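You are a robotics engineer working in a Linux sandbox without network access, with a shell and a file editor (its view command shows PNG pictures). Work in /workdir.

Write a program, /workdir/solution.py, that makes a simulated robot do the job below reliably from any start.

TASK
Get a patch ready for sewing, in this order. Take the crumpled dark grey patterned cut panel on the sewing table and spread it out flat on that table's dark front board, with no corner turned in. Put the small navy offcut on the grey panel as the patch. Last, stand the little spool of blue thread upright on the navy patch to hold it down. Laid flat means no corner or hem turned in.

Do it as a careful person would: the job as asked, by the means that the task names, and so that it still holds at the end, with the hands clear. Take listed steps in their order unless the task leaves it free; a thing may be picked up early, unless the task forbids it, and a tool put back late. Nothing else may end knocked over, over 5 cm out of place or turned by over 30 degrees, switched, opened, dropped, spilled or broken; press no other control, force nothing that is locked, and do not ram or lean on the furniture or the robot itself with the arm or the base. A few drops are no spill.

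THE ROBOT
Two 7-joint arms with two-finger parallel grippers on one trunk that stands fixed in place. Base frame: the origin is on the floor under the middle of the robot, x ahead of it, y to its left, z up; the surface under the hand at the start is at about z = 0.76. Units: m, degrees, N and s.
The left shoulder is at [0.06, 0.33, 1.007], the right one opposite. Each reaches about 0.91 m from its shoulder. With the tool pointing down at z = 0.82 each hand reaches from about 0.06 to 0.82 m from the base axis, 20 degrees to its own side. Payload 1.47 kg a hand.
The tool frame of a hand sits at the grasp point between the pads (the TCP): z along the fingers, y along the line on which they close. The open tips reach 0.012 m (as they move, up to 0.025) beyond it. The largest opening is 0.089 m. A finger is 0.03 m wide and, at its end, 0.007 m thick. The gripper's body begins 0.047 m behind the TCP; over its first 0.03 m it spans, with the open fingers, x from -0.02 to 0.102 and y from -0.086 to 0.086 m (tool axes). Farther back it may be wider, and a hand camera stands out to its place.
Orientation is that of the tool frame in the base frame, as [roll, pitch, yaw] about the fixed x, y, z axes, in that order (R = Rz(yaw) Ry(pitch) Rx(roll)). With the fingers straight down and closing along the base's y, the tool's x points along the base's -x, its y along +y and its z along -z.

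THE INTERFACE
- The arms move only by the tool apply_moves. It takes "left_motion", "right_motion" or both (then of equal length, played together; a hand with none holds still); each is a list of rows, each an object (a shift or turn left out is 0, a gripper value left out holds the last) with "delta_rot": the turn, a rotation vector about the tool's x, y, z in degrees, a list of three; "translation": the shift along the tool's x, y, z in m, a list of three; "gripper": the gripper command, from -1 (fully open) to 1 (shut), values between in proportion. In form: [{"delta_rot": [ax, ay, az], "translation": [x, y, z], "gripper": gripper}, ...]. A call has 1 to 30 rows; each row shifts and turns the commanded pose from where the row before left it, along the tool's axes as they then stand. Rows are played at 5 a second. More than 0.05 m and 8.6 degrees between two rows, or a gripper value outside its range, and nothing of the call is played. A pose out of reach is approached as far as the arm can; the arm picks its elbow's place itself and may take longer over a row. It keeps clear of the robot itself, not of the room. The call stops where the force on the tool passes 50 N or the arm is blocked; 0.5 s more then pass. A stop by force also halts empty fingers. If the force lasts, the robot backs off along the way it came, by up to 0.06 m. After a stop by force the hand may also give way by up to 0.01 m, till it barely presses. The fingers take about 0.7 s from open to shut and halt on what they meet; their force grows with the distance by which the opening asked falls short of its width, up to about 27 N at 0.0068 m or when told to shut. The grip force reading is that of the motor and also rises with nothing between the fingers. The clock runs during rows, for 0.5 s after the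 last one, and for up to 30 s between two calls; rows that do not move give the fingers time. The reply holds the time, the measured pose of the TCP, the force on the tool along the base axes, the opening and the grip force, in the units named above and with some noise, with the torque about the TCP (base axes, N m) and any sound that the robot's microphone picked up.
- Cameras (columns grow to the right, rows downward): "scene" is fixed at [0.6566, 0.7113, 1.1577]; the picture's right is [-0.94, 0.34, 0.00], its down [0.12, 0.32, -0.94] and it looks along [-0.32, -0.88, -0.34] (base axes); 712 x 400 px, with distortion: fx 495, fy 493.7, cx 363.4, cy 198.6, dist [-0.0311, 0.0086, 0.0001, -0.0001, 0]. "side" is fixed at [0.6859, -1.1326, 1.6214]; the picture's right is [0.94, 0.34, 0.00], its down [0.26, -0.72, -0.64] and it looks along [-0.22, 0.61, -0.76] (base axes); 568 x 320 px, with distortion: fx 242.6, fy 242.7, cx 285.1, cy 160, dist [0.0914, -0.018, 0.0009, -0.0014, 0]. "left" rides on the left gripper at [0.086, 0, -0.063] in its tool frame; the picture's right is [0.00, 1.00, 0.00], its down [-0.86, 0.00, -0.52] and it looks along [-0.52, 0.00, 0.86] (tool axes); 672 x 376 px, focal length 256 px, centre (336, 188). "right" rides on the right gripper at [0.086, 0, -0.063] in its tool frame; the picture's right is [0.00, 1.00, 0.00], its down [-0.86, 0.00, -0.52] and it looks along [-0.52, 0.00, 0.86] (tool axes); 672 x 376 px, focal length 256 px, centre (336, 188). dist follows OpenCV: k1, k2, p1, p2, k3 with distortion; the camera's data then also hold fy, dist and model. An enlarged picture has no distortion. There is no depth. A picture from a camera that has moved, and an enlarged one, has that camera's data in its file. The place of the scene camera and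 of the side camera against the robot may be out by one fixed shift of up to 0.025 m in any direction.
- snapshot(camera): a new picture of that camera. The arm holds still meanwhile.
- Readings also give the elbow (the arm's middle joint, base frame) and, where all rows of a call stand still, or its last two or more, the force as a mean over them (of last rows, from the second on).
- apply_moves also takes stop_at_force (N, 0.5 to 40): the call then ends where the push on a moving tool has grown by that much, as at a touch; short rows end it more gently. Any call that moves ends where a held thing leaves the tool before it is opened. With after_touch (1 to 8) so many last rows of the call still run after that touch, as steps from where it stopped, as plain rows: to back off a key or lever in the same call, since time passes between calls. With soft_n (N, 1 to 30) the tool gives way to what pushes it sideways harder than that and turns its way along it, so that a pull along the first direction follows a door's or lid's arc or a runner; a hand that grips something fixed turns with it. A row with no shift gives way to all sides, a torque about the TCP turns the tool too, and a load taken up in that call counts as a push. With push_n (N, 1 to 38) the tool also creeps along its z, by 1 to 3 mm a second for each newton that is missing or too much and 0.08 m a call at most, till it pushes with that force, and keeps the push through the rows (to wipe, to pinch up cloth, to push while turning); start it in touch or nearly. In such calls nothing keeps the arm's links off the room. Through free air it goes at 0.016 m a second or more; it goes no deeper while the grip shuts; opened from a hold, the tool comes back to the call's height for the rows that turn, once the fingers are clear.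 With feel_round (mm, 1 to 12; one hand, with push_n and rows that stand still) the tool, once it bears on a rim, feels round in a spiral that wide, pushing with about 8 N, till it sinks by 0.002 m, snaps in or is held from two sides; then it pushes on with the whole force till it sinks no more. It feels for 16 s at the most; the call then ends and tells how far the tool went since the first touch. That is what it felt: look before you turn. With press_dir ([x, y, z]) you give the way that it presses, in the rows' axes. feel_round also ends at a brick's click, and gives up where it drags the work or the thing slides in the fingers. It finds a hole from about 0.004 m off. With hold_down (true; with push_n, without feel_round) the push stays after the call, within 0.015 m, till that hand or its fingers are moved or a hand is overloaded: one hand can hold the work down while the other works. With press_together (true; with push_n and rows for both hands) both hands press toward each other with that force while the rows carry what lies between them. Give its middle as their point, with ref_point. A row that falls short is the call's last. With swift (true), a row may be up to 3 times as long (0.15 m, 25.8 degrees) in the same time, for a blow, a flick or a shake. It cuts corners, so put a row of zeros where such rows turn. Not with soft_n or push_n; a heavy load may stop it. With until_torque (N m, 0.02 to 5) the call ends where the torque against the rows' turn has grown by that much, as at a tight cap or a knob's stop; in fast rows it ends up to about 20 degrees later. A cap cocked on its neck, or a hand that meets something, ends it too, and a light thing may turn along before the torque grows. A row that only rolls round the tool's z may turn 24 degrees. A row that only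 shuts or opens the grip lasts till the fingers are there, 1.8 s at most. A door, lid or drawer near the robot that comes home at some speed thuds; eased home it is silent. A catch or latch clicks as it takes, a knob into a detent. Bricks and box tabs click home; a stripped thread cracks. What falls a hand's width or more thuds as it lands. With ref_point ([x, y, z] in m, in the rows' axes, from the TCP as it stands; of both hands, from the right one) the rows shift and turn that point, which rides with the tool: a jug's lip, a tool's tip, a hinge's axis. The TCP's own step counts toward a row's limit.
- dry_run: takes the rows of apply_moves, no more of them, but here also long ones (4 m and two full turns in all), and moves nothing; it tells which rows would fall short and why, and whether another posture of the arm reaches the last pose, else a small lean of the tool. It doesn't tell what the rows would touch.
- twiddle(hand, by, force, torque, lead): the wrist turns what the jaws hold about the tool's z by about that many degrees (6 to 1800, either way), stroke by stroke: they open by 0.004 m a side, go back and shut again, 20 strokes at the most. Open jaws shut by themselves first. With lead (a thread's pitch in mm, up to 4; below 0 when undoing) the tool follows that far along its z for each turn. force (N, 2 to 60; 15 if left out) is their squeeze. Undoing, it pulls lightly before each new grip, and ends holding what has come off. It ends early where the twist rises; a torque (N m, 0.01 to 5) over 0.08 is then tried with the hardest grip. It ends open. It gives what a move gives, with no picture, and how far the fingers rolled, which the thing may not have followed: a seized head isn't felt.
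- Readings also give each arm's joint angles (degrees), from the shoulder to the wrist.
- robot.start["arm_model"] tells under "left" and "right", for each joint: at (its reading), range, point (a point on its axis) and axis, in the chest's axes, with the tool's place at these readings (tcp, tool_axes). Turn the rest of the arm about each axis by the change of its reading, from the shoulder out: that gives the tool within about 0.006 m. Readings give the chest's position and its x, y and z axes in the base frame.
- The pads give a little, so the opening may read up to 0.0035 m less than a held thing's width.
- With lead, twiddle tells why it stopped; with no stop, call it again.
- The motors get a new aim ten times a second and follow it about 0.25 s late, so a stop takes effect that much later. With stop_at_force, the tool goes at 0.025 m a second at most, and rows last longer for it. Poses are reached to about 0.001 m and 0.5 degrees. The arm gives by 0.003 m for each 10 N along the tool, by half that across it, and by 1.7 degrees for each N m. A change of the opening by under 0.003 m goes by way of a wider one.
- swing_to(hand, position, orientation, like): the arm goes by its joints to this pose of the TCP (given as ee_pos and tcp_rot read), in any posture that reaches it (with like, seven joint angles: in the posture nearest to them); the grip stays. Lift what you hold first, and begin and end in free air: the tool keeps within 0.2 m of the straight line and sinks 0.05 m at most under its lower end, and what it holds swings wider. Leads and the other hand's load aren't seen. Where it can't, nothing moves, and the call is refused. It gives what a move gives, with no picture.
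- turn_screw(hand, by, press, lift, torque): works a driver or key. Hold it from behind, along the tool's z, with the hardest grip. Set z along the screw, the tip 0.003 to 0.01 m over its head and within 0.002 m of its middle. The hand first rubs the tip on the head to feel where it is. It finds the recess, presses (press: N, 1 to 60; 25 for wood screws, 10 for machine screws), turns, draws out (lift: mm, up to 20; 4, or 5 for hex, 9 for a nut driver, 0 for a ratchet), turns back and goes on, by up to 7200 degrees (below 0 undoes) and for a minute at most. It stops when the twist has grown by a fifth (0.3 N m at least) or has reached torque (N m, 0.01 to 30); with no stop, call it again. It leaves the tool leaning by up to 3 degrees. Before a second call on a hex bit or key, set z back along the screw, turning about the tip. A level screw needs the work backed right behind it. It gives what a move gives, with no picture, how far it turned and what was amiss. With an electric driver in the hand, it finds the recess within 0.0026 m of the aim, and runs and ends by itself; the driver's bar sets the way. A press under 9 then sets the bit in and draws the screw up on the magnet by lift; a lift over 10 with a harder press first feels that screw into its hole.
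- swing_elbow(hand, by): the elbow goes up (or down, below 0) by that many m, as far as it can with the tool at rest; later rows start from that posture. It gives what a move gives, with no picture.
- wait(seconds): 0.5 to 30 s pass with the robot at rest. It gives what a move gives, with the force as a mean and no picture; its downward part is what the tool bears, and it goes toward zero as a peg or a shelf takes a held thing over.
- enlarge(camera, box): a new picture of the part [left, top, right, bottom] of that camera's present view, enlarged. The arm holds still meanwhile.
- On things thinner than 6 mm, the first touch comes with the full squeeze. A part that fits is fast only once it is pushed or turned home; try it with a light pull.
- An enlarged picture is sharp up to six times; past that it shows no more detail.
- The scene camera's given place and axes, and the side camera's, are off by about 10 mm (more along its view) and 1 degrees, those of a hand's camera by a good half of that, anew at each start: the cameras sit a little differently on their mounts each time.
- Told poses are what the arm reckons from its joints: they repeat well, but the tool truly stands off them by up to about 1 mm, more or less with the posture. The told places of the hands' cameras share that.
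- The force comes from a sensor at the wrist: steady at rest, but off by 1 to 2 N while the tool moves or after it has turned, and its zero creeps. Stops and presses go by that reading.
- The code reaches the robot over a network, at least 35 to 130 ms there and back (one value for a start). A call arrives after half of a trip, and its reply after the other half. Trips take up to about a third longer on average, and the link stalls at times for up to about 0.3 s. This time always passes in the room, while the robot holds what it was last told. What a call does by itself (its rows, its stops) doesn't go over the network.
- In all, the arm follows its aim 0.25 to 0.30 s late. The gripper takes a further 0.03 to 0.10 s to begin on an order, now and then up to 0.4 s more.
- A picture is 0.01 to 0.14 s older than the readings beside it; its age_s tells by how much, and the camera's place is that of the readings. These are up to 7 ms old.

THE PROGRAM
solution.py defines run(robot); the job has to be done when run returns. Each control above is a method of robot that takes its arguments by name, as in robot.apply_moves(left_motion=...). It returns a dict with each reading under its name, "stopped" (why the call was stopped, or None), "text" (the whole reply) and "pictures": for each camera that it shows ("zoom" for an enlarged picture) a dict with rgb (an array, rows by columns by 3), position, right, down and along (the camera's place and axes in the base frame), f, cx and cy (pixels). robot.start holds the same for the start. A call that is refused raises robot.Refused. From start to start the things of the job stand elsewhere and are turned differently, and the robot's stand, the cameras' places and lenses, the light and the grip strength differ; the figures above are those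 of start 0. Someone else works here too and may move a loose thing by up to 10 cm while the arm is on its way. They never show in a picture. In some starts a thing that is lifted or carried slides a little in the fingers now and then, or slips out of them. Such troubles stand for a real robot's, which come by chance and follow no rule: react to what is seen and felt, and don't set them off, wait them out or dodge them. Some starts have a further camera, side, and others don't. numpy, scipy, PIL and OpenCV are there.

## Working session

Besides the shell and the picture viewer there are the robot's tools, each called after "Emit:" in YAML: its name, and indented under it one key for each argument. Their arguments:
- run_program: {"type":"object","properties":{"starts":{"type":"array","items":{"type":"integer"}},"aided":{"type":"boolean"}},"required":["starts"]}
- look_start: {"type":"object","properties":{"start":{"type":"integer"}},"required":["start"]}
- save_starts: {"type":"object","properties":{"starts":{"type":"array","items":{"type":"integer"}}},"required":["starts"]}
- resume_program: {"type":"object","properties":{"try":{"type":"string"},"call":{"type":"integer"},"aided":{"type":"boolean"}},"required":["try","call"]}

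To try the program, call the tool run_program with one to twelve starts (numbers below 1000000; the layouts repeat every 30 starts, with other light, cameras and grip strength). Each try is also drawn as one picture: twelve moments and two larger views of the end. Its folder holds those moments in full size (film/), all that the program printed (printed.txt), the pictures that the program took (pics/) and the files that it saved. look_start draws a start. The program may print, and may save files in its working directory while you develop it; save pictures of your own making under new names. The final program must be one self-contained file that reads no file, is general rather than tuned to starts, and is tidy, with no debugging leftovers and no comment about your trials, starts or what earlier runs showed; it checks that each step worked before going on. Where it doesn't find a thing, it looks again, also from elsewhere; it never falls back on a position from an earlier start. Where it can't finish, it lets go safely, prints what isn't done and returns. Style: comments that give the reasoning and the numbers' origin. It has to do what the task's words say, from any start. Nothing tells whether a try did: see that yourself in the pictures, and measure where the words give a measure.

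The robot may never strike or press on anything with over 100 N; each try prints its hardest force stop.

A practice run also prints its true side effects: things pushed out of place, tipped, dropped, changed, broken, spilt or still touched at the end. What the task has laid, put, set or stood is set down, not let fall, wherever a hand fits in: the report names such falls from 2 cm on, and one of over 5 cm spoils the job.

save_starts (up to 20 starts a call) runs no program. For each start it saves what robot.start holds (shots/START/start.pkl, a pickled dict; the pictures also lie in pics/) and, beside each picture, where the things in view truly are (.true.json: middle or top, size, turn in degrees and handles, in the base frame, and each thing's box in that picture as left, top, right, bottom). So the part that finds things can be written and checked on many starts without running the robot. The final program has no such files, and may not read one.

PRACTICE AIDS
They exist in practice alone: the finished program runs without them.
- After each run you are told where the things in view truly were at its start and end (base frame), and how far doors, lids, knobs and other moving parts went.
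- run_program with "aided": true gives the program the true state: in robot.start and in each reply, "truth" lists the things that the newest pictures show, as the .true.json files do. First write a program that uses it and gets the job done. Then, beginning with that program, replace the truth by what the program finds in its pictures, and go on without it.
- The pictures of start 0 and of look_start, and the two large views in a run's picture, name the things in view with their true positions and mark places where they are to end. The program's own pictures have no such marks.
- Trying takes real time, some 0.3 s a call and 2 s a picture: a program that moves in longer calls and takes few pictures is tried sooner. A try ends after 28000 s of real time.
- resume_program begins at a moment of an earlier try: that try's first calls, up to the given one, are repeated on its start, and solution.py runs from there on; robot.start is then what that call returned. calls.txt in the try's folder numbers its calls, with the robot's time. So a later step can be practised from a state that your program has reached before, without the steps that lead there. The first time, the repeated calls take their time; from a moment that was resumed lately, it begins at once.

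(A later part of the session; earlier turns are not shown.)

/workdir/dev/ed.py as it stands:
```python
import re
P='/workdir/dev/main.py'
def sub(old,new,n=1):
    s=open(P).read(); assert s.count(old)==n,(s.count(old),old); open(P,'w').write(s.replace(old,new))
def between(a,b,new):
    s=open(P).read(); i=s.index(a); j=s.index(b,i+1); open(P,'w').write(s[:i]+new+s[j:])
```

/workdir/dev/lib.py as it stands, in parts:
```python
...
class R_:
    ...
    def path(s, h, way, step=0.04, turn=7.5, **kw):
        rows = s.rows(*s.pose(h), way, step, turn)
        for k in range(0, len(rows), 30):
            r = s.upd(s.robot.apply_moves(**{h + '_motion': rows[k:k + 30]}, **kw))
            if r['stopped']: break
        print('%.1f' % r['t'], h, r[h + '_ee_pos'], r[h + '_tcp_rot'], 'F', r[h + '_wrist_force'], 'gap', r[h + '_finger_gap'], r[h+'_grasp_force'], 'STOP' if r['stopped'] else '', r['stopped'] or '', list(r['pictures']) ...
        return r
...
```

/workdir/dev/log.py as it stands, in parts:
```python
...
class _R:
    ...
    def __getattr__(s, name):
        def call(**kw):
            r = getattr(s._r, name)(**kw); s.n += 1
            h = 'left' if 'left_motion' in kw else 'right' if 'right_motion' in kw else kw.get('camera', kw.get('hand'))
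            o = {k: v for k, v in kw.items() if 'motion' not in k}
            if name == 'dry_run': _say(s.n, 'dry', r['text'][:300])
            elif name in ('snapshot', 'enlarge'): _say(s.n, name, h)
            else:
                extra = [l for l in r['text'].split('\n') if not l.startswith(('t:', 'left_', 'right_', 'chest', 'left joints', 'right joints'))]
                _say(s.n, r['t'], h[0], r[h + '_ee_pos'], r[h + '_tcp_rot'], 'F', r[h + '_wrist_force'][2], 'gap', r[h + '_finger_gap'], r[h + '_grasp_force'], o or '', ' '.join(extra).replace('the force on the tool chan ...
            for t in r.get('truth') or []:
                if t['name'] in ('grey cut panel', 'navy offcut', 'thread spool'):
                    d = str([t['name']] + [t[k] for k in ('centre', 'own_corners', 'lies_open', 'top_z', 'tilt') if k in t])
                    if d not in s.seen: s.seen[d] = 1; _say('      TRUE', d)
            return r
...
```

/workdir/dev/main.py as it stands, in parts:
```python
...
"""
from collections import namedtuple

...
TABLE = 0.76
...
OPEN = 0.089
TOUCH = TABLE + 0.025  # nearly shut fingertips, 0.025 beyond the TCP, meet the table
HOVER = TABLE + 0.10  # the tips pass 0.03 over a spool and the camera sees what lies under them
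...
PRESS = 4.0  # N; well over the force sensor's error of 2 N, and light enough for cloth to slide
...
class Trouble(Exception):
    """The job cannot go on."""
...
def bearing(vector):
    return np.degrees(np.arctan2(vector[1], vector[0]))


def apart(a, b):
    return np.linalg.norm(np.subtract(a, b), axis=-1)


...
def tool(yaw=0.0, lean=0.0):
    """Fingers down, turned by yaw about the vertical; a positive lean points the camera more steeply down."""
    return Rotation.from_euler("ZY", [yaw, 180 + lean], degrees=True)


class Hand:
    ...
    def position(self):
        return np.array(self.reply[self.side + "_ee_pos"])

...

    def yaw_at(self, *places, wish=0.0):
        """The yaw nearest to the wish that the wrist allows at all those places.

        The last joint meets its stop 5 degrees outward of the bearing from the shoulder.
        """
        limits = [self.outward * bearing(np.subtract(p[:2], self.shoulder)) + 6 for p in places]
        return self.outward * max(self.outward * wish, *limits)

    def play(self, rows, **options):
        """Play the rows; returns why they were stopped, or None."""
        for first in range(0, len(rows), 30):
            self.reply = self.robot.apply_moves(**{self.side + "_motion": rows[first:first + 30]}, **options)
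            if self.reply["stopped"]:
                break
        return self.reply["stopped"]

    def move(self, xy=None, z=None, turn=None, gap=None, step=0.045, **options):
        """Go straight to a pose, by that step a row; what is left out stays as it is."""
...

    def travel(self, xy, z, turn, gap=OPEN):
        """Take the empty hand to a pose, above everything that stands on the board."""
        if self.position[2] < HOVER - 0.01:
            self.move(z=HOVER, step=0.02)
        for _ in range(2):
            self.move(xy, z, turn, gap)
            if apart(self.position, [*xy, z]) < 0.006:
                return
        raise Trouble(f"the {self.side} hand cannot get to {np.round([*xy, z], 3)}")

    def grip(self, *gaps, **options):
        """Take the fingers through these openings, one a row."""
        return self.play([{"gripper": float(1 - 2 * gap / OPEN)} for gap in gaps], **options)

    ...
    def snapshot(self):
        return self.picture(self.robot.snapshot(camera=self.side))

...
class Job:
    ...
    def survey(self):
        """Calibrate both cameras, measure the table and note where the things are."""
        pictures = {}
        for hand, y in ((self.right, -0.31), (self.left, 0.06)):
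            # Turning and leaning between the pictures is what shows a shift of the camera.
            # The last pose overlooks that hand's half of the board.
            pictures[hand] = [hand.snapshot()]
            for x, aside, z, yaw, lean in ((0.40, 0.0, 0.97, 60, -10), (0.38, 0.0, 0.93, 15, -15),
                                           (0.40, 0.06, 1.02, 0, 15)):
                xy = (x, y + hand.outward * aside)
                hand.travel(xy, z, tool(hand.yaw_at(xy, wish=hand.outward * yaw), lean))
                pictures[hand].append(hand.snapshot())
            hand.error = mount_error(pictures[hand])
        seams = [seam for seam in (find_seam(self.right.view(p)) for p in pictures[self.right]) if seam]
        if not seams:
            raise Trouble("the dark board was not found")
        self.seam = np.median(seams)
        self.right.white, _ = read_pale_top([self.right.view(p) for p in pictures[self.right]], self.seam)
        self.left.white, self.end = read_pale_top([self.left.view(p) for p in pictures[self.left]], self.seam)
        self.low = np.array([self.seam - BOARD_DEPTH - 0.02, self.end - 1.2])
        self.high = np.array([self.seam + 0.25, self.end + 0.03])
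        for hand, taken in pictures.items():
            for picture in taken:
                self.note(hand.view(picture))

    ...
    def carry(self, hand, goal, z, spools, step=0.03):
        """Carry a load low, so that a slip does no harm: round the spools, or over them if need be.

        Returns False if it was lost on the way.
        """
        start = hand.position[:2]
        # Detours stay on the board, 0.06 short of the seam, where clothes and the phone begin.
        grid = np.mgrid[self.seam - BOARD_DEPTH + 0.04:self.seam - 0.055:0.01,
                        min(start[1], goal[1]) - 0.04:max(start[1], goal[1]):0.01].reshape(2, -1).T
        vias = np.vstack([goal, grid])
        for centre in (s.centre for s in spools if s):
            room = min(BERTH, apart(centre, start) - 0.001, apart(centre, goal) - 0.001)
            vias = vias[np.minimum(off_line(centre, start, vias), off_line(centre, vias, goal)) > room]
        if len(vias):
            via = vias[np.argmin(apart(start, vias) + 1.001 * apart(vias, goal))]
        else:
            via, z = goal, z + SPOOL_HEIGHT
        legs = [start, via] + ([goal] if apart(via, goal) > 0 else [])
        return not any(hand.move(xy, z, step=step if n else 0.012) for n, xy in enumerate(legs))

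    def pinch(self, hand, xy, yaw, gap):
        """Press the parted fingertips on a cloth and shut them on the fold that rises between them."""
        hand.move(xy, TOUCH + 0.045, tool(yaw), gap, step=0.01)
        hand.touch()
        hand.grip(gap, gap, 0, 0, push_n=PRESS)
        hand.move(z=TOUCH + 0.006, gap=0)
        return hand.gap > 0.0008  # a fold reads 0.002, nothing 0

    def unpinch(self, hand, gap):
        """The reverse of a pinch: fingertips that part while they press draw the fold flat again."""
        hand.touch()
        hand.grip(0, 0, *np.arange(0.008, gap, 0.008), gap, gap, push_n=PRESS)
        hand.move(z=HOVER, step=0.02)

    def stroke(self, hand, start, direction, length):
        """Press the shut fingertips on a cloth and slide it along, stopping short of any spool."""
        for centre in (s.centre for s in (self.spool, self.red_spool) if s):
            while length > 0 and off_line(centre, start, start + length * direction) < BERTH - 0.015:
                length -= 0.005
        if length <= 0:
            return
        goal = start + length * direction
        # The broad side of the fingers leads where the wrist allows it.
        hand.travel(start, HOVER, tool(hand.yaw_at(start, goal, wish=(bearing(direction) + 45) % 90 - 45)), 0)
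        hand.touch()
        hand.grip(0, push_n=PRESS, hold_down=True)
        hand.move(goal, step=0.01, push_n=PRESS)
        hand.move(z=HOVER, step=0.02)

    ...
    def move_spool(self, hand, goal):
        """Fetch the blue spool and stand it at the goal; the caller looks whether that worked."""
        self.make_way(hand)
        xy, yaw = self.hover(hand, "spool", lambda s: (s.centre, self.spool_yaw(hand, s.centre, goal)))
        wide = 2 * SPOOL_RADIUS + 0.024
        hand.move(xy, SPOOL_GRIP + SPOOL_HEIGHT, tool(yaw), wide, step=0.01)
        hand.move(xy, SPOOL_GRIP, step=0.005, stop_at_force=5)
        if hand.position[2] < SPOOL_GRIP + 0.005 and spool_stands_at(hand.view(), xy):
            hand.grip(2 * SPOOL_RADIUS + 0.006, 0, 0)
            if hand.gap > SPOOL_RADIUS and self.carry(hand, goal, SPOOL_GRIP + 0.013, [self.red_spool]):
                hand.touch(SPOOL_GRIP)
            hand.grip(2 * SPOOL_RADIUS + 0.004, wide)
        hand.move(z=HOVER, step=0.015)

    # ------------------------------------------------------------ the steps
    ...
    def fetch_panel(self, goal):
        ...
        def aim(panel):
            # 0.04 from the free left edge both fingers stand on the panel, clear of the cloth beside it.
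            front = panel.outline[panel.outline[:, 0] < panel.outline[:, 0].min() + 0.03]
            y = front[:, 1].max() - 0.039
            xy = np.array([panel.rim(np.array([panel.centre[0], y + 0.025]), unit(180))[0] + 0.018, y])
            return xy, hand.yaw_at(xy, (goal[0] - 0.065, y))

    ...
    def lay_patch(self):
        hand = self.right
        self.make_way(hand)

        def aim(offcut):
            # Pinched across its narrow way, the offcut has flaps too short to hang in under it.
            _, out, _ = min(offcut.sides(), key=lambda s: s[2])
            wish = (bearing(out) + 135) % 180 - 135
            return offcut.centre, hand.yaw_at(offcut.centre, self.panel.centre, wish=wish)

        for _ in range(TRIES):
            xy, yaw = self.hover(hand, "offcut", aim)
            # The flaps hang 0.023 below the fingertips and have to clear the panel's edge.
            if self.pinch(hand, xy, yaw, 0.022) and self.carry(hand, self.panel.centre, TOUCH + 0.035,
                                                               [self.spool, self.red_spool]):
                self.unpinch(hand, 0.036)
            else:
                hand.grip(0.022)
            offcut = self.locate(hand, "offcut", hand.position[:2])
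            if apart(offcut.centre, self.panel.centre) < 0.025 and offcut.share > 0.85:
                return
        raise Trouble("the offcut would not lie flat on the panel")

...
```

```bash
cd /workdir
grep -v TRUE runs/010_start16/log.txt | head -4 | cut -c1-420;  grep -v TRUE runs/010_start13/log.txt | grep -n -i -E "short|reach|block|limit" | head -5| cut -c1-420; grep -v TRUE runs/010_start25/log.txt | grep -n -i -E "short|reach|block|limit" | head -5| cut -c1-420; python3 - <<'E'
import pickle
for s in range(40):
    d=pickle.load(open(f'/workdir/shots/{s}/start.pkl','rb'))
    if s in (0,3,4,10,13,16,17,18,25,30,31): print(s,d['right_ee_pos'],d['right_tcp_rot'],d['right_joint angles'],d['left_joint angles'],d['arm_model']['right']['point'][0])
print(d['arm_model']['right']['range'])
E
```

```text
1 snapshot right
2 2.5 r [0.3988, -0.3147, 0.9748] [-179.7, 9.6, 122.0] F -0.1 gap 0.0889 0.0  right hand out of reach, approached as far as the arm can: row 8 (row 8: joint 2, 7 at its end (1 is at the shoulder); short by 0.007 m and 2.0 degrees)
3 3.4 r [0.3988, -0.3147, 0.9748] [-179.7, 9.4, 122.1] F 0.1 gap 0.0889 0.1  right hand out of reach, approached as far as the arm can: row 1 (row 1: joint 2, 7 at its end (1 is at the shoulder); short by 0.007 m and 2.0 degrees)
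Traceback (most recent call last):
62:51 80.2 r [0.393, 0.1225, 0.8097] [-179.9, 0.2, -178.7] F -0.2 gap 0.002 19.1  right hand out of reach, approached as far as the arm can: row 2 (row 2: joint 1 at its end (1 is at the shoulder); short by 0.007 m and 0.0 degrees)
69:58 87.5 r [0.3985, 0.1237, 0.8603] [179.6, 0.3, 179.8] F -0.3 gap 0.018 0.1  right hand out of reach, approached as far as the arm can: row 1 (row 1: joint 1 at its end (1 is at the shoulder); short by 0.015 m and 1.0 degrees)
70:59 88.3 r [0.3999, 0.1242, 0.8603] [179.6, 0.3, 179.8] F 0.0 gap 0.018 0.0  right hand out of reach, approached as far as the arm can: row 1 (row 1: joint 1 at its end (1 is at the shoulder); short by 0.015 m and 1.0 degrees)
2:2 2.3 r [0.4002, -0.3138, 0.9728] [-179.5, 9.9, 122.6] F -0.1 gap 0.0888 0.0  right hand out of reach, approached as far as the arm can: row 8 (row 8: joint 2, 7 at its end (1 is at the shoulder); short by 0.005 m and 3.0 degrees)
59:48 74.2 r [0.3445, -0.0167, 0.815] [179.5, 0.0, -179.0] F -0.1 gap 0.0019 27.9  right hand out of reach, approached as far as the arm can: row 10 (row 10: joint 7 at its end (1 is at the shoulder); short by 0.01 m and 0.0 degrees)
91:80 116.6 r [0.3314, -0.0128, 0.8293] [180.0, -0.2, -177.3] F -0.1 gap 0.0019 21.0  right hand out of reach, approached as far as the arm can: row 2 (row 2: the arm would meet the robot's body; short by 0.015 m and 0.0 degrees)
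93:82 117.5 r [0.3314, -0.0117, 0.8296] [180.0, -0.2, -177.3] F -0.3 gap 0.0019 20.9  right hand out of reach, approached as far as the arm can: row 1 (row 1: the arm would meet the robot's body; short by 0.007 m and 0.0 degrees)
94:83 118.2 r [0.3314, -0.0118, 0.8295] [180.0, -0.2, -177.3] F -0.3 gap 0.0019 21.5  right hand out of reach, approached as far as the arm can: row 1 (row 1: the arm would meet the robot's body; short by 0.008 m and 0.0 degrees)
0 [0.3777, -0.2676, 1.07] [-180.0, 0.1, -180.0] [72.8, -45.6, -40.8, 126.2, -27.8, 91.3, -139.0] [24.7, 4.2, 12.0, 105.4, -0.9, 70.6, -143.0] [0.06, -0.33, 0.0]
3 [0.4227, -0.325, 1.058] [179.9, 0.0, -180.0] [60.7, -35.7, -44.7, 123.0, -24.3, 84.5, -155.7] [36.4, -9.9, 3.2, 107.2, 0.6, 82.5, -140.5] [0.06, -0.33, 0.0]
4 [0.4507, -0.2166, 0.9916] [-180.0, 0.0, 179.8] [90.6, -33.0, -62.2, 124.7, -30.0, 74.4, -138.3] [40.1, -10.3, -12.8, 120.4, -2.4, 69.7, -151.6] [0.06, -0.33, 0.0]
10 [0.414, -0.2074, 1.0431] [-180.0, 0.0, 179.9] [80.0, -33.4, -47.3, 123.5, -24.2, 81.4, -138.3] [40.3, -12.4, -13.3, 114.7, -2.8, 77.3, -152.2] [0.06, -0.33, 0.0]
13 [0.3929, -0.2444, 1.0677] [180.0, 0.0, -180.0] [75.5, -40.6, -42.8, 123.9, -26.2, 88.4, -138.8] [36.9, -9.3, 2.9, 105.1, 0.5, 84.2, -140.3] [0.06, -0.33, 0.0]
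16 [0.3582, -0.4243, 1.1001] [180.0, 0.1, -179.9] [-61.3, -38.3, 29.0, 123.3, 17.6, 91.2, 142.6] [26.4, 12.4, 17.6, 84.8, -3.8, 83.3, -135.9] [0.06, -0.33, 0.0]
17 [0.3677, -0.2817, 1.0767] [-179.9, 0.1, 179.9] [71.3, -48.3, -39.3, 126.6, -28.4, 93.9, -139.4] [14.2, 13.2, 24.3, 96.9, -5.7, 71.2, -140.3] [0.06, -0.33, 0.0]
18 [0.3726, -0.2739, 1.0687] [-179.9, -0.1, -180.0] [71.2, -46.5, -39.9, 127.2, -27.8, 91.7, -139.6] [15.1, 15.3, 23.7, 88.3, -6.2, 77.8, -140.7] [0.06, -0.33, 0.0]
25 [0.4052, -0.3812, 1.03] [180.0, 0.0, -180.0] [-57.1, -34.0, 38.2, 130.0, 20.6, 78.7, 151.7] [29.1, -1.2, 3.9, 106.2, 0.1, 75.0, -147.1] [0.06, -0.33, 0.0]
30 [0.4409, -0.3566, 1.0749] [-180.0, -0.2, -179.9] [-60.1, -28.1, 43.7, 117.2, 19.0, 84.5, 157.9] [28.7, -0.4, 4.3, 111.5, 0.0, 68.9, -147.0] [0.06, -0.33, 0.0]
31 [0.4196, -0.3054, 1.0277] [-180.0, 0.0, -180.0] [64.4, -37.2, -46.8, 128.0, -26.5, 80.6, -151.2] [39.7, -13.3, -1.6, 112.3, -0.3, 80.9, -141.8] [0.06, -0.33, 0.0]
[[-175.0, 175.0], [-116.0, 118.0], [-175.0, 175.0], [-3.0, 181.0], [-175.0, 175.0], [-95.0, 178.0], [-175.0, 175.0]]
```

```bash
cd /workdir && python3 - <<'E'
import pickle,numpy as np
for s in range(40):
    d=pickle.load(open(f'/workdir/shots/{s}/start.pkl','rb'))
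    print(s,np.round(d['right_ee_pos'],2),np.round(d['right_joint angles']).astype(int),np.round(d['left_ee_pos'],2),np.round(d['left_joint angles']).astype(int))
print(d['arm_model']['right']); print(d['arm_model']['left']['axis'][0],d['arm_model']['left']['point'][:2],d['arm_model']['left']['range'])
E
```

```text
0 [ 0.38 -0.27  1.07] [  73  -46  -41  126  -28   91 -139] [0.46 0.03 1.01] [  25    4   12  105   -1   71 -143]
1 [ 0.44 -0.31  1.  ] [-66 -39  55 128  32  78 155] [0.39 0.03 1.07] [  37   -6    5  106    0   80 -138]
2 [ 0.42 -0.37  1.05] [-58 -31  41 125  20  81 155] [ 0.52 -0.02  1.  ] [  20   22   22   84   -8   76 -138]
3 [ 0.42 -0.32  1.06] [  61  -36  -45  123  -24   84 -156] [0.39 0.06 1.09] [  36  -10    3  107    1   82 -140]
4 [ 0.45 -0.22  0.99] [  91  -33  -62  125  -30   74 -138] [0.44 0.14 1.01] [  40  -10  -13  120   -2   70 -152]
5 [ 0.43 -0.32  1.02] [-65 -40  51 127  30  82 153] [0.39 0.05 1.09] [  33   -8    8  106    1   83 -140]
6 [ 0.44 -0.35  1.01] [  68  -39  -55  127  -31   80 -154] [0.46 0.05 1.  ] [  24    3   12  108   -1   69 -144]
7 [ 0.48 -0.41  1.01] [-59 -13  45 120  10  70 162] [0.45 0.09 1.01] [  28   -2    3  114    0   69 -148]
8 [ 0.38 -0.27  1.09] [  74  -45  -40  123  -27   94 -139] [0.48 0.11 1.04] [  22   -2    5  106    0   75 -153]
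9 [ 0.41 -0.32  1.04] [  62  -40  -44  128  -27   84 -152] [0.46 0.01 1.02] [  23    7   16  101   -2   73 -140]
10 [ 0.41 -0.21  1.04] [  80  -33  -47  124  -24   81 -138] [0.44 0.15 1.06] [  40  -12  -13  115   -3   77 -152]
11 [ 0.46 -0.41  1.  ] [-74 -24  54 125  20  71 151] [0.46 0.02 1.05] [  25    5   13   97   -1   78 -142]
12 [ 0.42 -0.19  1.05] [  82  -30  -49  121  -22   81 -138] [0.44 0.16 1.03] [  40  -13  -14  119   -3   74 -153]
13 [ 0.39 -0.24  1.07] [  76  -41  -43  124  -26   88 -139] [0.39 0.05 1.1 ] [  37   -9    3  105    0   84 -140]
14 [ 0.43 -0.17  1.01] [  82  -24  -51  123  -19   74 -140] [0.45 0.12 1.02] [  41   -8  -12  116   -2   72 -150]
15 [ 0.46 -0.44  1.  ] [-74 -19  52 122  16  70 151] [0.46 0.07 1.  ] [  29    0    4  112    0   68 -147]
16 [ 0.36 -0.42  1.1 ] [-61 -38  29 123  18  91 143] [ 0.46 -0.03  1.07] [  26   12   18   85   -4   83 -136]
17 [ 0.37 -0.28  1.08] [  71  -48  -39  127  -28   94 -139] [0.5  0.02 1.  ] [  14   13   24   97   -6   71 -140]
18 [ 0.37 -0.27  1.07] [  71  -46  -40  127  -28   92 -140] [0.51 0.01 1.03] [  15   15   24   88   -6   78 -141]
19 [ 0.39 -0.26  1.06] [  73  -43  -42  127  -27   88 -139] [0.38 0.1  1.09] [  50  -16  -12  114   -3   82 -141]
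20 [ 0.39 -0.25  1.05] [  74  -42  -43  128  -28   86 -139] [0.45 0.1  1.  ] [  27   -4    3  116    0   68 -150]
21 [ 0.41 -0.21  1.03] [  65  -28  -38  127  -17   76 -145] [0.37 0.13 1.07] [  44  -21   -8  120   -3   80 -144]
22 [ 0.42 -0.33  1.04] [-65 -40  48 125  28  85 152] [0.45 0.12 1.06] [  41   -8  -12  110   -2   77 -150]
23 [ 0.39 -0.32  1.06] [  60  -43  -40  128  -26   88 -151] [0.45 0.11 1.01] [  32   -6   -3  116    0   69 -150]
24 [ 0.46 -0.4   1.01] [-74 -27  55 124  23  74 151] [0.53 0.01 1.05] [  14   19   26   81   -8   82 -141]
25 [ 0.41 -0.38  1.03] [-57 -34  38 130  21  79 152] [0.46 0.07 1.04] [  29   -1    4  106    0   75 -147]
26 [ 0.36 -0.29  1.09] [  73  -51  -39  125  -29   98 -138] [0.39 0.04 1.09] [  33   -7    8  105    1   82 -139]
27 [ 0.42 -0.28  1.1 ] [  87  -47  -50  114  -34   98 -138] [0.48 0.08 1.09] [  18    4   14   92   -1   84 -148]
28 [ 0.37 -0.28  1.07] [  71  -47  -40  127  -28   92 -140] [0.45 0.1  1.04] [  28   -5    2  111    0   74 -150]
29 [ 0.4  -0.23  1.08] [  77  -37  -43  120  -25   89 -139] [0.45 0.09 1.02] [  29   -3    3  112    0   71 -149]
30 [ 0.44 -0.36  1.07] [-60 -28  44 117  19  84 158] [0.46 0.07 1.  ] [  29    0    4  112    0   69 -147]
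31 [ 0.42 -0.31  1.03] [  64  -37  -47  128  -26   81 -151] [0.38 0.08 1.08] [  40  -13   -2  112    0   81 -142]
32 [ 0.43 -0.46  1.05] [-71 -24  43 119  16  79 146] [0.39 0.03 1.08] [  33   -7    8  106    1   81 -139]
33 [ 0.5  -0.44  1.  ] [-54  -6  39 117   4  68 163] [0.46 0.04 1.01] [  26    4   11  105   -1   71 -143]
34 [ 0.35 -0.17  1.1 ] [  60  -32  -23  121  -12   88 -139] [0.44 0.13 1.05] [  59  -10  -29  114   -5   76 -148]
35 [ 0.38 -0.26  1.09] [  74  -44  -41  122  -27   93 -139] [0.46 0.04 1.  ] [  26    3   10  107   -1   70 -144]
36 [ 0.49 -0.32  1.05] [-77 -29  63 114  26  81 159] [0.39 0.05 1.05] [  33  -10    7  113    1   77 -141]
37 [ 0.43 -0.28  1.02] [  87  -48  -57  125  -39   88 -137] [0.38 0.11 1.09] [  60  -19  -21  114   -7   84 -139]
38 [ 0.42 -0.33  1.04] [-65 -40  48 125  29  85 153] [0.51 0.09 1.05] [   6    6   24   96   -3   78 -149]
39 [ 0.49 -0.42  1.07] [-93 -26  66 107  24  85 148] [0.46 0.02 1.05] [  24    5   14   98   -1   77 -142]
{'at': [-92.67, -26.28, 65.71, 106.75, 23.88, 85.18, 148.5], 'range': [[-175.0, 175.0], [-116.0, 118.0], [-175.0, 175.0], [-3.0, 181.0], [-175.0, 175.0], [-95.0, 178.0], [-175.0, 175.0]], 'point': [[0.06, -0.33, 0.0], [0.06, -0.33, 0.0], [0.066, -0.2004, 0.2627], [0.1129, -0.222, 0.2723], [0.4254, -0.3767, 0.3141], [0.4254, -0.3767, 0.3141], [0.4902, -0.4165, 0.2171]], 'axis': [[0.0, 0.0, 1.0], [0.9989, -0.0466, 0.0], [0.0206, 0.4423, 0.8966], [0.4489, 0.7972, -0.4036], [0.8495, -0.5209, -0.0839], [0.5227, 0.8525, -0.0003], [0.0, -0.0003, -1.0]], 'slides': [False, False, False, False, False, False, False], 'tcp': [0.4902, -0.4165, 0.0673], 'tool_axes': [[-1.0, 0.0003, 0.0], [0.0003, 1.0, -0.0003], [0.0, -0.0003, -1.0]]}
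[0.0, 0.0, -1.0] [[0.06, 0.33, 0.0], [0.06, 0.33, 0.0]] [[-175.0, 175.0], [-116.0, 118.0], [-175.0, 175.0], [-3.0, 181.0], [-175.0, 175.0], [-95.0, 178.0], [-175.0, 175.0]]
```

```bash
cd /workdir && sed -i "s/r\[h + '_grasp_force'\], o or ''/r[h + '_grasp_force'], 'J', ' '.join('%d' % a for a in r[h + '_joint angles']), o or ''/" dev/log.py && cat > dev/e8.py <<'E'

def run(robot):
    job = Job(robot)
    for h in (job.right, job.left):
        o = h.outward
        def yw(p, rel): return bearing(np.subtract(p, h.shoulder)) + o * rel
        def go(p, z, yaw, lean=0): h.move(p, z, tool(yaw, lean))
        p = (0.36, o * 0.33)
        h.move(p, 1.03)
        h.reply = robot.swing_to(hand=h.side, position=[*p, 1.03], orientation=tool(yw(p, 60)).as_euler('xyz', degrees=True).tolist(), like=[0, -25, 0, 130, 0, 75, -120])
    for h in (job.right, job.left):
        o = h.outward
        if o < 0:
            for dx, dy in ((0, 0), (.1, -.05), (0, .15), (.05, .05)):
                go((.38 + dx, -.292 + dy), .9, -90); go((.345 + dx, .07 + dy), .88, -90); p = (.38 + dx, .07 + dy); go(p, .95, 0, 12)
                p = (.23 + dx, -.32 + dy); y = yw(p, 45); go(p, .88, y); go((.345 + dx, .07 + dy), .88, y)
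                p = (.36 + dx, -.59 + dy); y = yw(p, 30); go(p, .88, y); go((.345 + dx, .07 + dy), .88, y)
            go((.36, -.4), 1.0, -60)
        else:
            for dx, dy in ((0, .05), (0, .15), (0, 0)):
                p = (.5 + dx, .143 + dy); y = h.yaw_at(p); go(p, .9, y); go((.28 + dx, .143 + dy), .88, y); go((.37, .14 + dy), .95, y, 12); go((.336, .0 + dy), .88, y); go((.33, .39 + dy), 1.02, yw((.33, .39 + dy), 45))
E
cat dev/main.py dev/e8.py dev/log.py > solution.py
```

```text
(no output)
```

Emit:
run_program:
  starts: [16]
  aided: true

```text
start 16: the program ran to its end; ended at 139 s after 48 calls; force stops 0; side effects: none; picture: runs/011_start16/film.png
truly, at the start (base frame, m): grey cut panel middle [0.582, 0.131, 0.769], its own corners [[0.505, 0.182, 0.76], [0.5, 0.08, 0.76], [0.653, 0.084, 0.76], [0.665, 0.165, 0.761]], 59% lying open; dark front board top [0.355, -0.41, 0.76], turned -90.0 degrees; navy offcut middle [0.38, -0.292, 0.761], its own corners [[0.341, -0.264, 0.76], [0.349, -0.323, 0.761], [0.418, -0.321, 0.76], [0.41, -0.263, 0.767]], 100% lying open; thread spool middle [0.362, -0.595, 0.781], turned -123.0 degrees; left needle tension knob middle [0.608, -0.453, 1.031], turned to 90.0 degrees (shut 0.0, open 180.0); middle needle tension knob middle [0.608, -0.475, 0.979], turned to 90.0 degrees (shut 0.0, open 180.0); foot pressure knob middle [0.702, -0.199, 1.074], turned to 90.0 degrees (shut 0.0, open 180.0); right needle tension knob middle [0.614, -0.495, 0.936], turned to 90.0 degrees (shut 0.0, open 180.0); thread spool middle [0.305, -0.509, 0.781], turned -90.0 degrees; spreader tension knob middle [0.613, -0.508, 0.889], turned to 90.0 degrees (shut 0.0, open 180.0); oil filler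 lid middle [0.686, -0.335, 1.058], turned to -0.0 degrees (shut 0.0, open 110.0); needle bar middle [0.688, -0.202, 0.883], slid to 0.0 (shut 0.0, open 0.018); pair of shorts middle [0.64, -0.014, 0.773], its own corners (two of the hem, then the upper outer ends) [[0.463, 0.1, 0.762], [0.475, -0.155, 0.763], [0.81, -0.078, 0.792], [0.812, 0.074, 0.778]], the middle of its top edge [0.807, -0.004, 0.768], 67% lying open; looper tension knob middle [0.604, -0.515, 0.851], turned to 90.0 degrees (shut 0.0, open 180.0); presser foot middle [0.697, -0.202, 0.853], slid to -0.0 (shut 0.0, open 0.008); presser foot lever middle [0.762, -0.18, 0.904], turned to -0.0 degrees (shut 0.0, open 70.0)
truly, at the end (base frame, m): grey cut panel middle [0.582, 0.131, 0.769], its own corners [[0.505, 0.182, 0.76], [0.5, 0.08, 0.76], [0.653, 0.084, 0.76], [0.665, 0.165, 0.761]], 59% lying open; dark front board top [0.355, -0.41, 0.76], turned -90.0 degrees; navy offcut middle [0.38, -0.292, 0.761], its own corners [[0.341, -0.264, 0.76], [0.349, -0.323, 0.761], [0.418, -0.321, 0.76], [0.41, -0.263, 0.767]], 100% lying open; thread spool middle [0.362, -0.595, 0.781], turned -123.0 degrees; thread spool middle [0.305, -0.509, 0.781], turned -90.0 degrees; left needle tension knob middle [0.608, -0.453, 1.031], turned to 90.0 degrees (shut 0.0, open 180.0); middle needle tension knob middle [0.608, -0.475, 0.979], turned to 90.0 degrees (shut 0.0, open 180.0); right needle tension knob middle [0.614, -0.495, 0.936], turned to 90.0 degrees (shut 0.0, open 180.0); spreader tension knob middle [0.613, -0.508, 0.889], turned to 90.0 degrees (shut 0.0, open 180.0); looper tension knob middle [0.604, -0.515, 0.851], turned to 90.0 degrees (shut 0.0, open 180.0); looper cover door middle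 [0.626, -0.396, 0.812], turned to -0.0 degrees (shut 0.0, open 80.0); phone middle [0.605, -0.274, 0.818], turned 90.0 degrees; folded steel cover middle [0.593, -0.378, 0.764], turned -90.0 degrees; oil filler lid middle [0.686, -0.335, 1.058], turned to -0.0 degrees (shut 0.0, open 110.0); large thread cone middle [0.687, 0.302, 1.004], turned -90.0 degrees; red cut panel middle [0.621, 0.396, 0.77], its own corners [[0.538, 0.44, 0.76], [0.552, 0.272, 0.76], [0.689, 0.362, 0.796], [0.701, 0.495, 0.76]], 54% lying open
truly, parts that move: left needle tension knob turns from 0 (shut) to 180 (open) degrees: 90 at the start, 90 to 90 on the way, 90 at the end; middle needle tension knob turns from 0 (shut) to 180 (open) degrees: 90 at the start, 90 to 90 on the way, 90 at the end; foot pressure knob turns from 0 (shut) to 180 (open) degrees: 90 at the start, 90 to 90 on the way, 90 at the end; right needle tension knob turns from 0 (shut) to 180 (open) degrees: 90 at the start, 90 to 90 on the way, 90 at the end; spreader tension knob turns from 0 (shut) to 180 (open) degrees: 90 at the start, 90 to 90 on the way, 90 at the end; oil filler lid turns from 0 (shut) to 110 (open) degrees: -0 at the start, -0 to -0 on the way, -0 at the end; needle bar slides from 0 (shut) to 18 (open) mm: 0 at the start, 0 to 0 on the way, 0 at the end; looper tension knob turns from 0 (shut) to 180 (open) degrees: 90 at the start, 90 to 90 on the way, 90 at the end
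```

```bash
cd /workdir && grep -v TRUE runs/011*/log.txt | sed 's/F .* J/J/; s/out of reach, approached as far as the arm can//' | cut -c1-230
```

```text
1 1.4 r [0.3596, -0.3304, 1.03] [180.0, 0.1, -179.9] J -53 -48 37 136 27 85 151  
2 7.5 r [0.3601, -0.3305, 1.0302] [180.0, -0.1, 120.1] J 2 -35 -1 138 0 77 -119 {'hand': 'right', 'position': [0.36, -0.33, 1.03], 'orientation': [180.0, 0.0, 120.00000000000001], 'like': [0, -25, 0, 130, 0, 75, -120]} 
3 10.2 l [0.3599, 0.3302, 1.029] [-179.9, 0.0, 180.0] J 15 -36 -11 138 -7 77 -172  
4 12.0 l [0.3599, 0.33, 1.0304] [179.9, 0.0, -119.9] J 2 -35 -1 138 -1 77 -118 {'hand': 'left', 'position': [0.36, 0.33, 1.03], 'orientation': [-180.0, 0.0, -120.00000000000001], 'like': [0, -25, 0, 130, 0, 75, -120]} 
5 13.7 r [0.3797, -0.2915, 0.8996] [179.9, 0.0, 90.1] J -1 -24 7 152 4 52 -86  
6 16.4 r [0.3462, 0.0704, 0.8794] [180.0, 0.1, 89.8] J 19 12 36 119 -9 50 -28  
7 19.6 r [0.3801, 0.0698, 0.95] [179.7, -11.9, -179.7] J 3 22 51 100 -7 73 -123  
8 22.6 r [0.2293, -0.3192, 0.8822] [-179.8, -0.1, 138.2] J -12 -71 17 176 17 74 -149  
9 25.5 r [0.3443, 0.07, 0.8786] [-179.9, 0.3, 138.6] J -62 -24 111 118 28 55 -104  
10 29.5 r [0.3576, -0.5907, 0.8784] [-179.7, -0.1, 109.0] J -56 -6 14 139 2 47 -151  
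11 33.4 r [0.3467, 0.0705, 0.8814] [179.8, 0.0, 109.0] J -60 -27 108 118 31 56 -76  
12 37.0 r [0.4799, -0.3416, 0.9008] [179.9, 0.0, 90.1] J -61 -8 58 133 9 51 -99  
13 40.4 r [0.4456, 0.0195, 0.8807] [180.0, 0.0, 90.0] J -11 27 60 111 -28 57 -28  
14 43.7 r [0.4798, 0.0195, 0.9496] [179.7, -12.2, -180.0] J -13 47 75 86 -35 87 -117  
15 46.5 r [0.3298, -0.3703, 0.8816] [-179.9, 0.1, 126.7] J -126 62 122 157 -50 75 -92  
16 49.4 r [0.446, 0.0198, 0.8791] [-179.9, 0.2, 126.7] J -13 29 63 111 -31 58 -62  
17 54.0 r [0.4579, -0.6393, 0.8792] [179.8, -0.1, 112.0] J -105 40 78 114 -44 64 -119  
18 57.8 r [0.4463, 0.0198, 0.8781] [180.0, 0.1, 111.9] J -11 27 59 111 -28 57 -49  
19 59.8 r [0.3807, -0.1421, 0.9006] [180.0, -0.1, 90.2] J -28 -24 56 142 25 55 -79  
20 62.4 r [0.3466, 0.1995, 0.879] [-179.9, 0.3, 90.2] J -78 -43 125 88 36 67 -50  right hand : row 9 (row 9: the arm would meet the other arm; short by 0.02 m and 0.0 degrees)
21 65.6 r [0.38, 0.2193, 0.9488] [-179.9, -12.2, 179.9] J -106 -47 145 56 33 91 -135  
22 68.4 r [0.2298, -0.1695, 0.8799] [179.6, 0.4, 178.2] J -106 51 148 167 -28 62 -112  
23 71.8 r [0.3374, 0.1952, 0.8785] [-179.8, -0.2, 178.2] J -90 -33 145 92 20 61 -129  right hand : row 10 (row 10: the arm would meet the other arm; short by 0.025 m and 0.0 degrees)
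24 76.5 r [0.3622, -0.4388, 0.8791] [-179.9, 0.0, 130.2] J -136 44 119 151 -43 62 -115  
25 80.1 r [0.3466, 0.2025, 0.8809] [-180.0, 0.0, 129.9] J -95 -33 150 89 18 61 -79  right hand : row 15 (row 15: the arm would meet the other arm; short by 0.018 m and 0.0 degrees)
26 83.2 r [0.4284, -0.2429, 0.8997] [179.8, -0.2, 89.8] J -111 20 127 141 -20 53 -60  
27 86.6 r [0.3955, 0.1192, 0.8805] [180.0, 0.1, 89.9] J -95 -26 143 102 18 57 -48  
28 89.8 r [0.4301, 0.1199, 0.9497] [179.8, -12.0, -179.9] J -111 -33 148 77 24 83 -144  
29 92.7 r [0.2806, -0.2697, 0.8804] [180.0, 0.2, 150.2] J -132 54 146 167 -29 64 -110  
30 95.5 r [0.394, 0.1195, 0.8794] [-179.9, 0.1, 150.6] J -101 -24 150 102 14 56 -106  
31 99.3 r [0.4091, -0.5399, 0.8804] [-179.6, -0.3, 118.9] J -130 22 102 136 -28 52 -128  
32 103.2 r [0.394, 0.1201, 0.879] [179.8, 0.1, 119.1] J -101 -24 151 102 13 56 -74  
33 106.4 r [0.3594, -0.3999, 0.9999] [179.9, -0.2, 119.8] J -131 52 135 139 -34 84 -98  
34 108.8 l [0.4998, 0.1921, 0.8993] [-179.7, 0.2, 179.8] J 17 2 0 125 0 51 -163  
35 110.7 l [0.2803, 0.1939, 0.8808] [179.7, 0.0, -180.0] J 23 -37 8 164 6 53 -153  
36 112.1 l [0.37, 0.1895, 0.9498] [179.9, -12.0, 180.0] J 20 -14 1 133 4 72 -160  
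37 113.7 l [0.3356, 0.0494, 0.8806] [-179.9, 0.0, -179.8] J 29 -7 16 140 3 47 -136  
38 116.6 l [0.331, 0.4407, 1.0201] [179.9, 0.0, -112.7] J -6 -37 -12 140 -7 77 -126  
39 119.2 l [0.4997, 0.2915, 0.9001] [-179.8, 0.0, -178.9] J 16 0 -11 129 0 51 -174  
40 121.0 l [0.2805, 0.2946, 0.8795] [-180.0, 0.1, -179.0] J 17 -49 -8 170 -7 58 -163  
41 122.6 l [0.3699, 0.2891, 0.9505] [-179.9, -12.0, -178.6] J 21 -20 -13 137 -2 73 -168  
42 124.3 l [0.3346, 0.1508, 0.8799] [179.9, 0.0, -178.9] J 30 -20 2 152 1 47 -146  
43 127.3 l [0.3312, 0.5401, 1.0207] [179.8, 0.2, -97.1] J -11 -28 -21 133 -11 74 -124  
44 130.5 l [0.4991, 0.1419, 0.9004] [-179.7, 0.2, 179.8] J 23 5 0 121 0 52 -157  
45 132.4 l [0.2801, 0.1432, 0.8798] [179.7, 0.2, 179.9] J 32 -29 8 159 4 50 -143  
46 133.9 l [0.3709, 0.1403, 0.95] [180.0, -12.3, -180.0] J 29 -10 -1 129 5 71 -154  
47 135.6 l [0.3357, -0.0012, 0.8802] [-179.8, -0.2, -179.9] J 37 0 12 133 0 47 -130  
48 138.4 l [0.3292, 0.3904, 1.0213] [-179.8, 0.4, -122.5] J 6 -42 -14 142 -9 78 -124  
```

```bash
cd /workdir && cat > dev/fk.py <<'E'
import pickle,numpy as np
from scipy.spatial.transform import Rotation as R
M=pickle.load(open('/workdir/shots/0/start.pkl','rb'))['arm_model']
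def fk(side,q):
    m=M[side]; p=np.array(m['tcp'],float); A=np.array(m['tool_axes']).T
    for j in range(6,-1,-1):
        r=R.from_rotvec(np.radians(q[j]-m['at'][j])*np.array(m['axis'][j])); c=np.array(m['point'][j]); p=c+r.apply(p-c); A=r.as_matrix()@A
    return p+[0,0,1.007],A
if __name__=='__main__':
    b=np.array([2,-35,-1,138,0,77,-119.])
    for a in ([-53,-48,37,136,27,85,151],[73,-51,-39,130,-29,90,-139],[-131,52,135,139,-34,84,-98],[-90,-70,60,138,60,100,-98]):
        print([fk('right',np.array(a)+(b-a)*t)[0].round(2).tolist() for t in (0,.25,.5,.75,1)])
E
python3 dev/fk.py
```

```text
[[0.36, -0.33, 1.03], [0.36, -0.33, 1.05], [0.35, -0.33, 1.05], [0.36, -0.33, 1.04], [0.36, -0.32, 1.03]]
[[0.37, -0.26, 1.07], [0.36, -0.28, 1.08], [0.35, -0.29, 1.07], [0.36, -0.31, 1.06], [0.36, -0.32, 1.03]]
[[0.36, -0.4, 1.0], [0.32, -0.34, 0.86], [0.3, -0.37, 0.84], [0.34, -0.37, 0.91], [0.36, -0.32, 1.03]]
[[0.4, -0.33, 0.94], [0.37, -0.29, 1.02], [0.34, -0.29, 1.05], [0.34, -0.31, 1.06], [0.36, -0.32, 1.03]]
```

```bash
cd /workdir && cat > /tmp/p.py <<'E'
import sys; sys.path.insert(0,'/workdir/dev')
from ed import *
between('    def yaw_at(','    def play(','''    def yaw_at(self, *places, wish=0.0, spare=15):
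        """The yaw nearest to the wish that leaves the wrist so many degrees to spare at all those places.

        The last joint meets its stop 5 degrees outward of the bearing from the shoulder.
        """
        limits = [self.outward * bearing(np.subtract(p[:2], self.shoulder)) + 5 + spare for p in places]
        return self.outward * max(self.outward * wish, *limits)

''')
between('    def travel(','    def grip(','''    def rise(self):
        """Lift the hand clear of everything that stands on the board."""
        if self.position[2] < HOVER - 0.01:
            self.move(z=HOVER, step=0.02)

    def unwind(self):
        """In free air before the shoulder, put the elbow straight up: the posture that yaw_at counts on."""
        home, turn = np.append(self.shoulder + (0.29, 0), TABLE + 0.29), tool(self.outward * 60)
        self.rise()
        self.move(home[:2], home[2])
        with contextlib.suppress(self.robot.Refused):  # then the arm goes on as it is
            self.reply = self.robot.swing_to(hand=self.side, position=home.tolist(), like=[0, -35, 0, 138, 0, 77, -120],
                                             orientation=turn.as_euler("xyz", degrees=True).tolist())

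    def travel(self, xy, z, turn, gap=OPEN):
        """Take the empty hand to a pose; if a joint runs into its stop, unwind the arm and go again."""
        for prepare in (self.rise, self.unwind):
            prepare()
            self.move(xy, z, turn, gap)
            if apart(self.position, [*xy, z]) < 0.006:
                return
        raise Trouble(f"the {self.side} hand cannot get to {np.round([*xy, z], 3)}")

''')
sub('from collections import namedtuple','import contextlib\nfrom collections import namedtuple')
sub('''            pictures[hand] = [hand.snapshot()]
''','''            pictures[hand] = [hand.snapshot()]
            hand.unwind()
''')
sub('''        return not any(hand.move(xy, z, step=step if n else 0.012) for n, xy in enumerate(legs))''',
'''        return not any(hand.move(xy, z, step=step if n else 0.012) for n, xy in enumerate(legs))''')
sub('''push_n=PRESS)
        hand.move(z=HOVER, step=0.02)
''','''push_n=PRESS)
        hand.rise()
''',2)
sub('''        hand.move(z=HOVER, step=0.015)
''','''        hand.rise()
''')
sub('''return xy, hand.yaw_at(xy, (goal[0] - 0.065, y))''','''return xy, hand.yaw_at(xy, (goal[0] - 0.065, y), spare=2)''')
sub('''wish=(bearing(direction) + 45) % 90 - 45))''','''wish=(bearing(direction) + 45) % 90 - 45, spare=2))''')
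sub('''self.panel.centre, wish=wish)''','''self.panel.centre, wish=wish, spare=2)''')
sub('''            # The flaps hang 0.023 below the fingertips and have to clear the panel's edge.
            if self.pinch(hand, xy, yaw, 0.022) and self.carry(hand, self.panel.centre, TOUCH + 0.035,''',
'''            # The flaps hang 0.014 below the fingertips and have to clear the panel's edge.
            if self.pinch(hand, xy, yaw, 0.032) and self.carry(hand, self.panel.centre, TOUCH + 0.027,''')
sub('''self.unpinch(hand, 0.036)
            else:
                hand.grip(0.022)''','''self.unpinch(hand, 0.04)
            else:
                hand.grip(0.032)''')
E
python3 /tmp/p.py; cat dev/main.py dev/log.py > solution.py; cat > dev/brief.sh <<'E'
#!/bin/bash
# unusual replies in the logs of run $1
for d in /workdir/runs/$1_*; do echo "== $(basename $d) $(tail -1 $d/calls.txt)"; grep -v -E "TRUE|SEE|snapshot" $d/log.txt | grep -E "stopped|short|sound|heard|left the|leaves|Trace|Error" | grep -v ": touch$" | cut -c1-330 | head -${2:-6}; done
E
chmod +x dev/brief.sh
```

```text
(no output)
```

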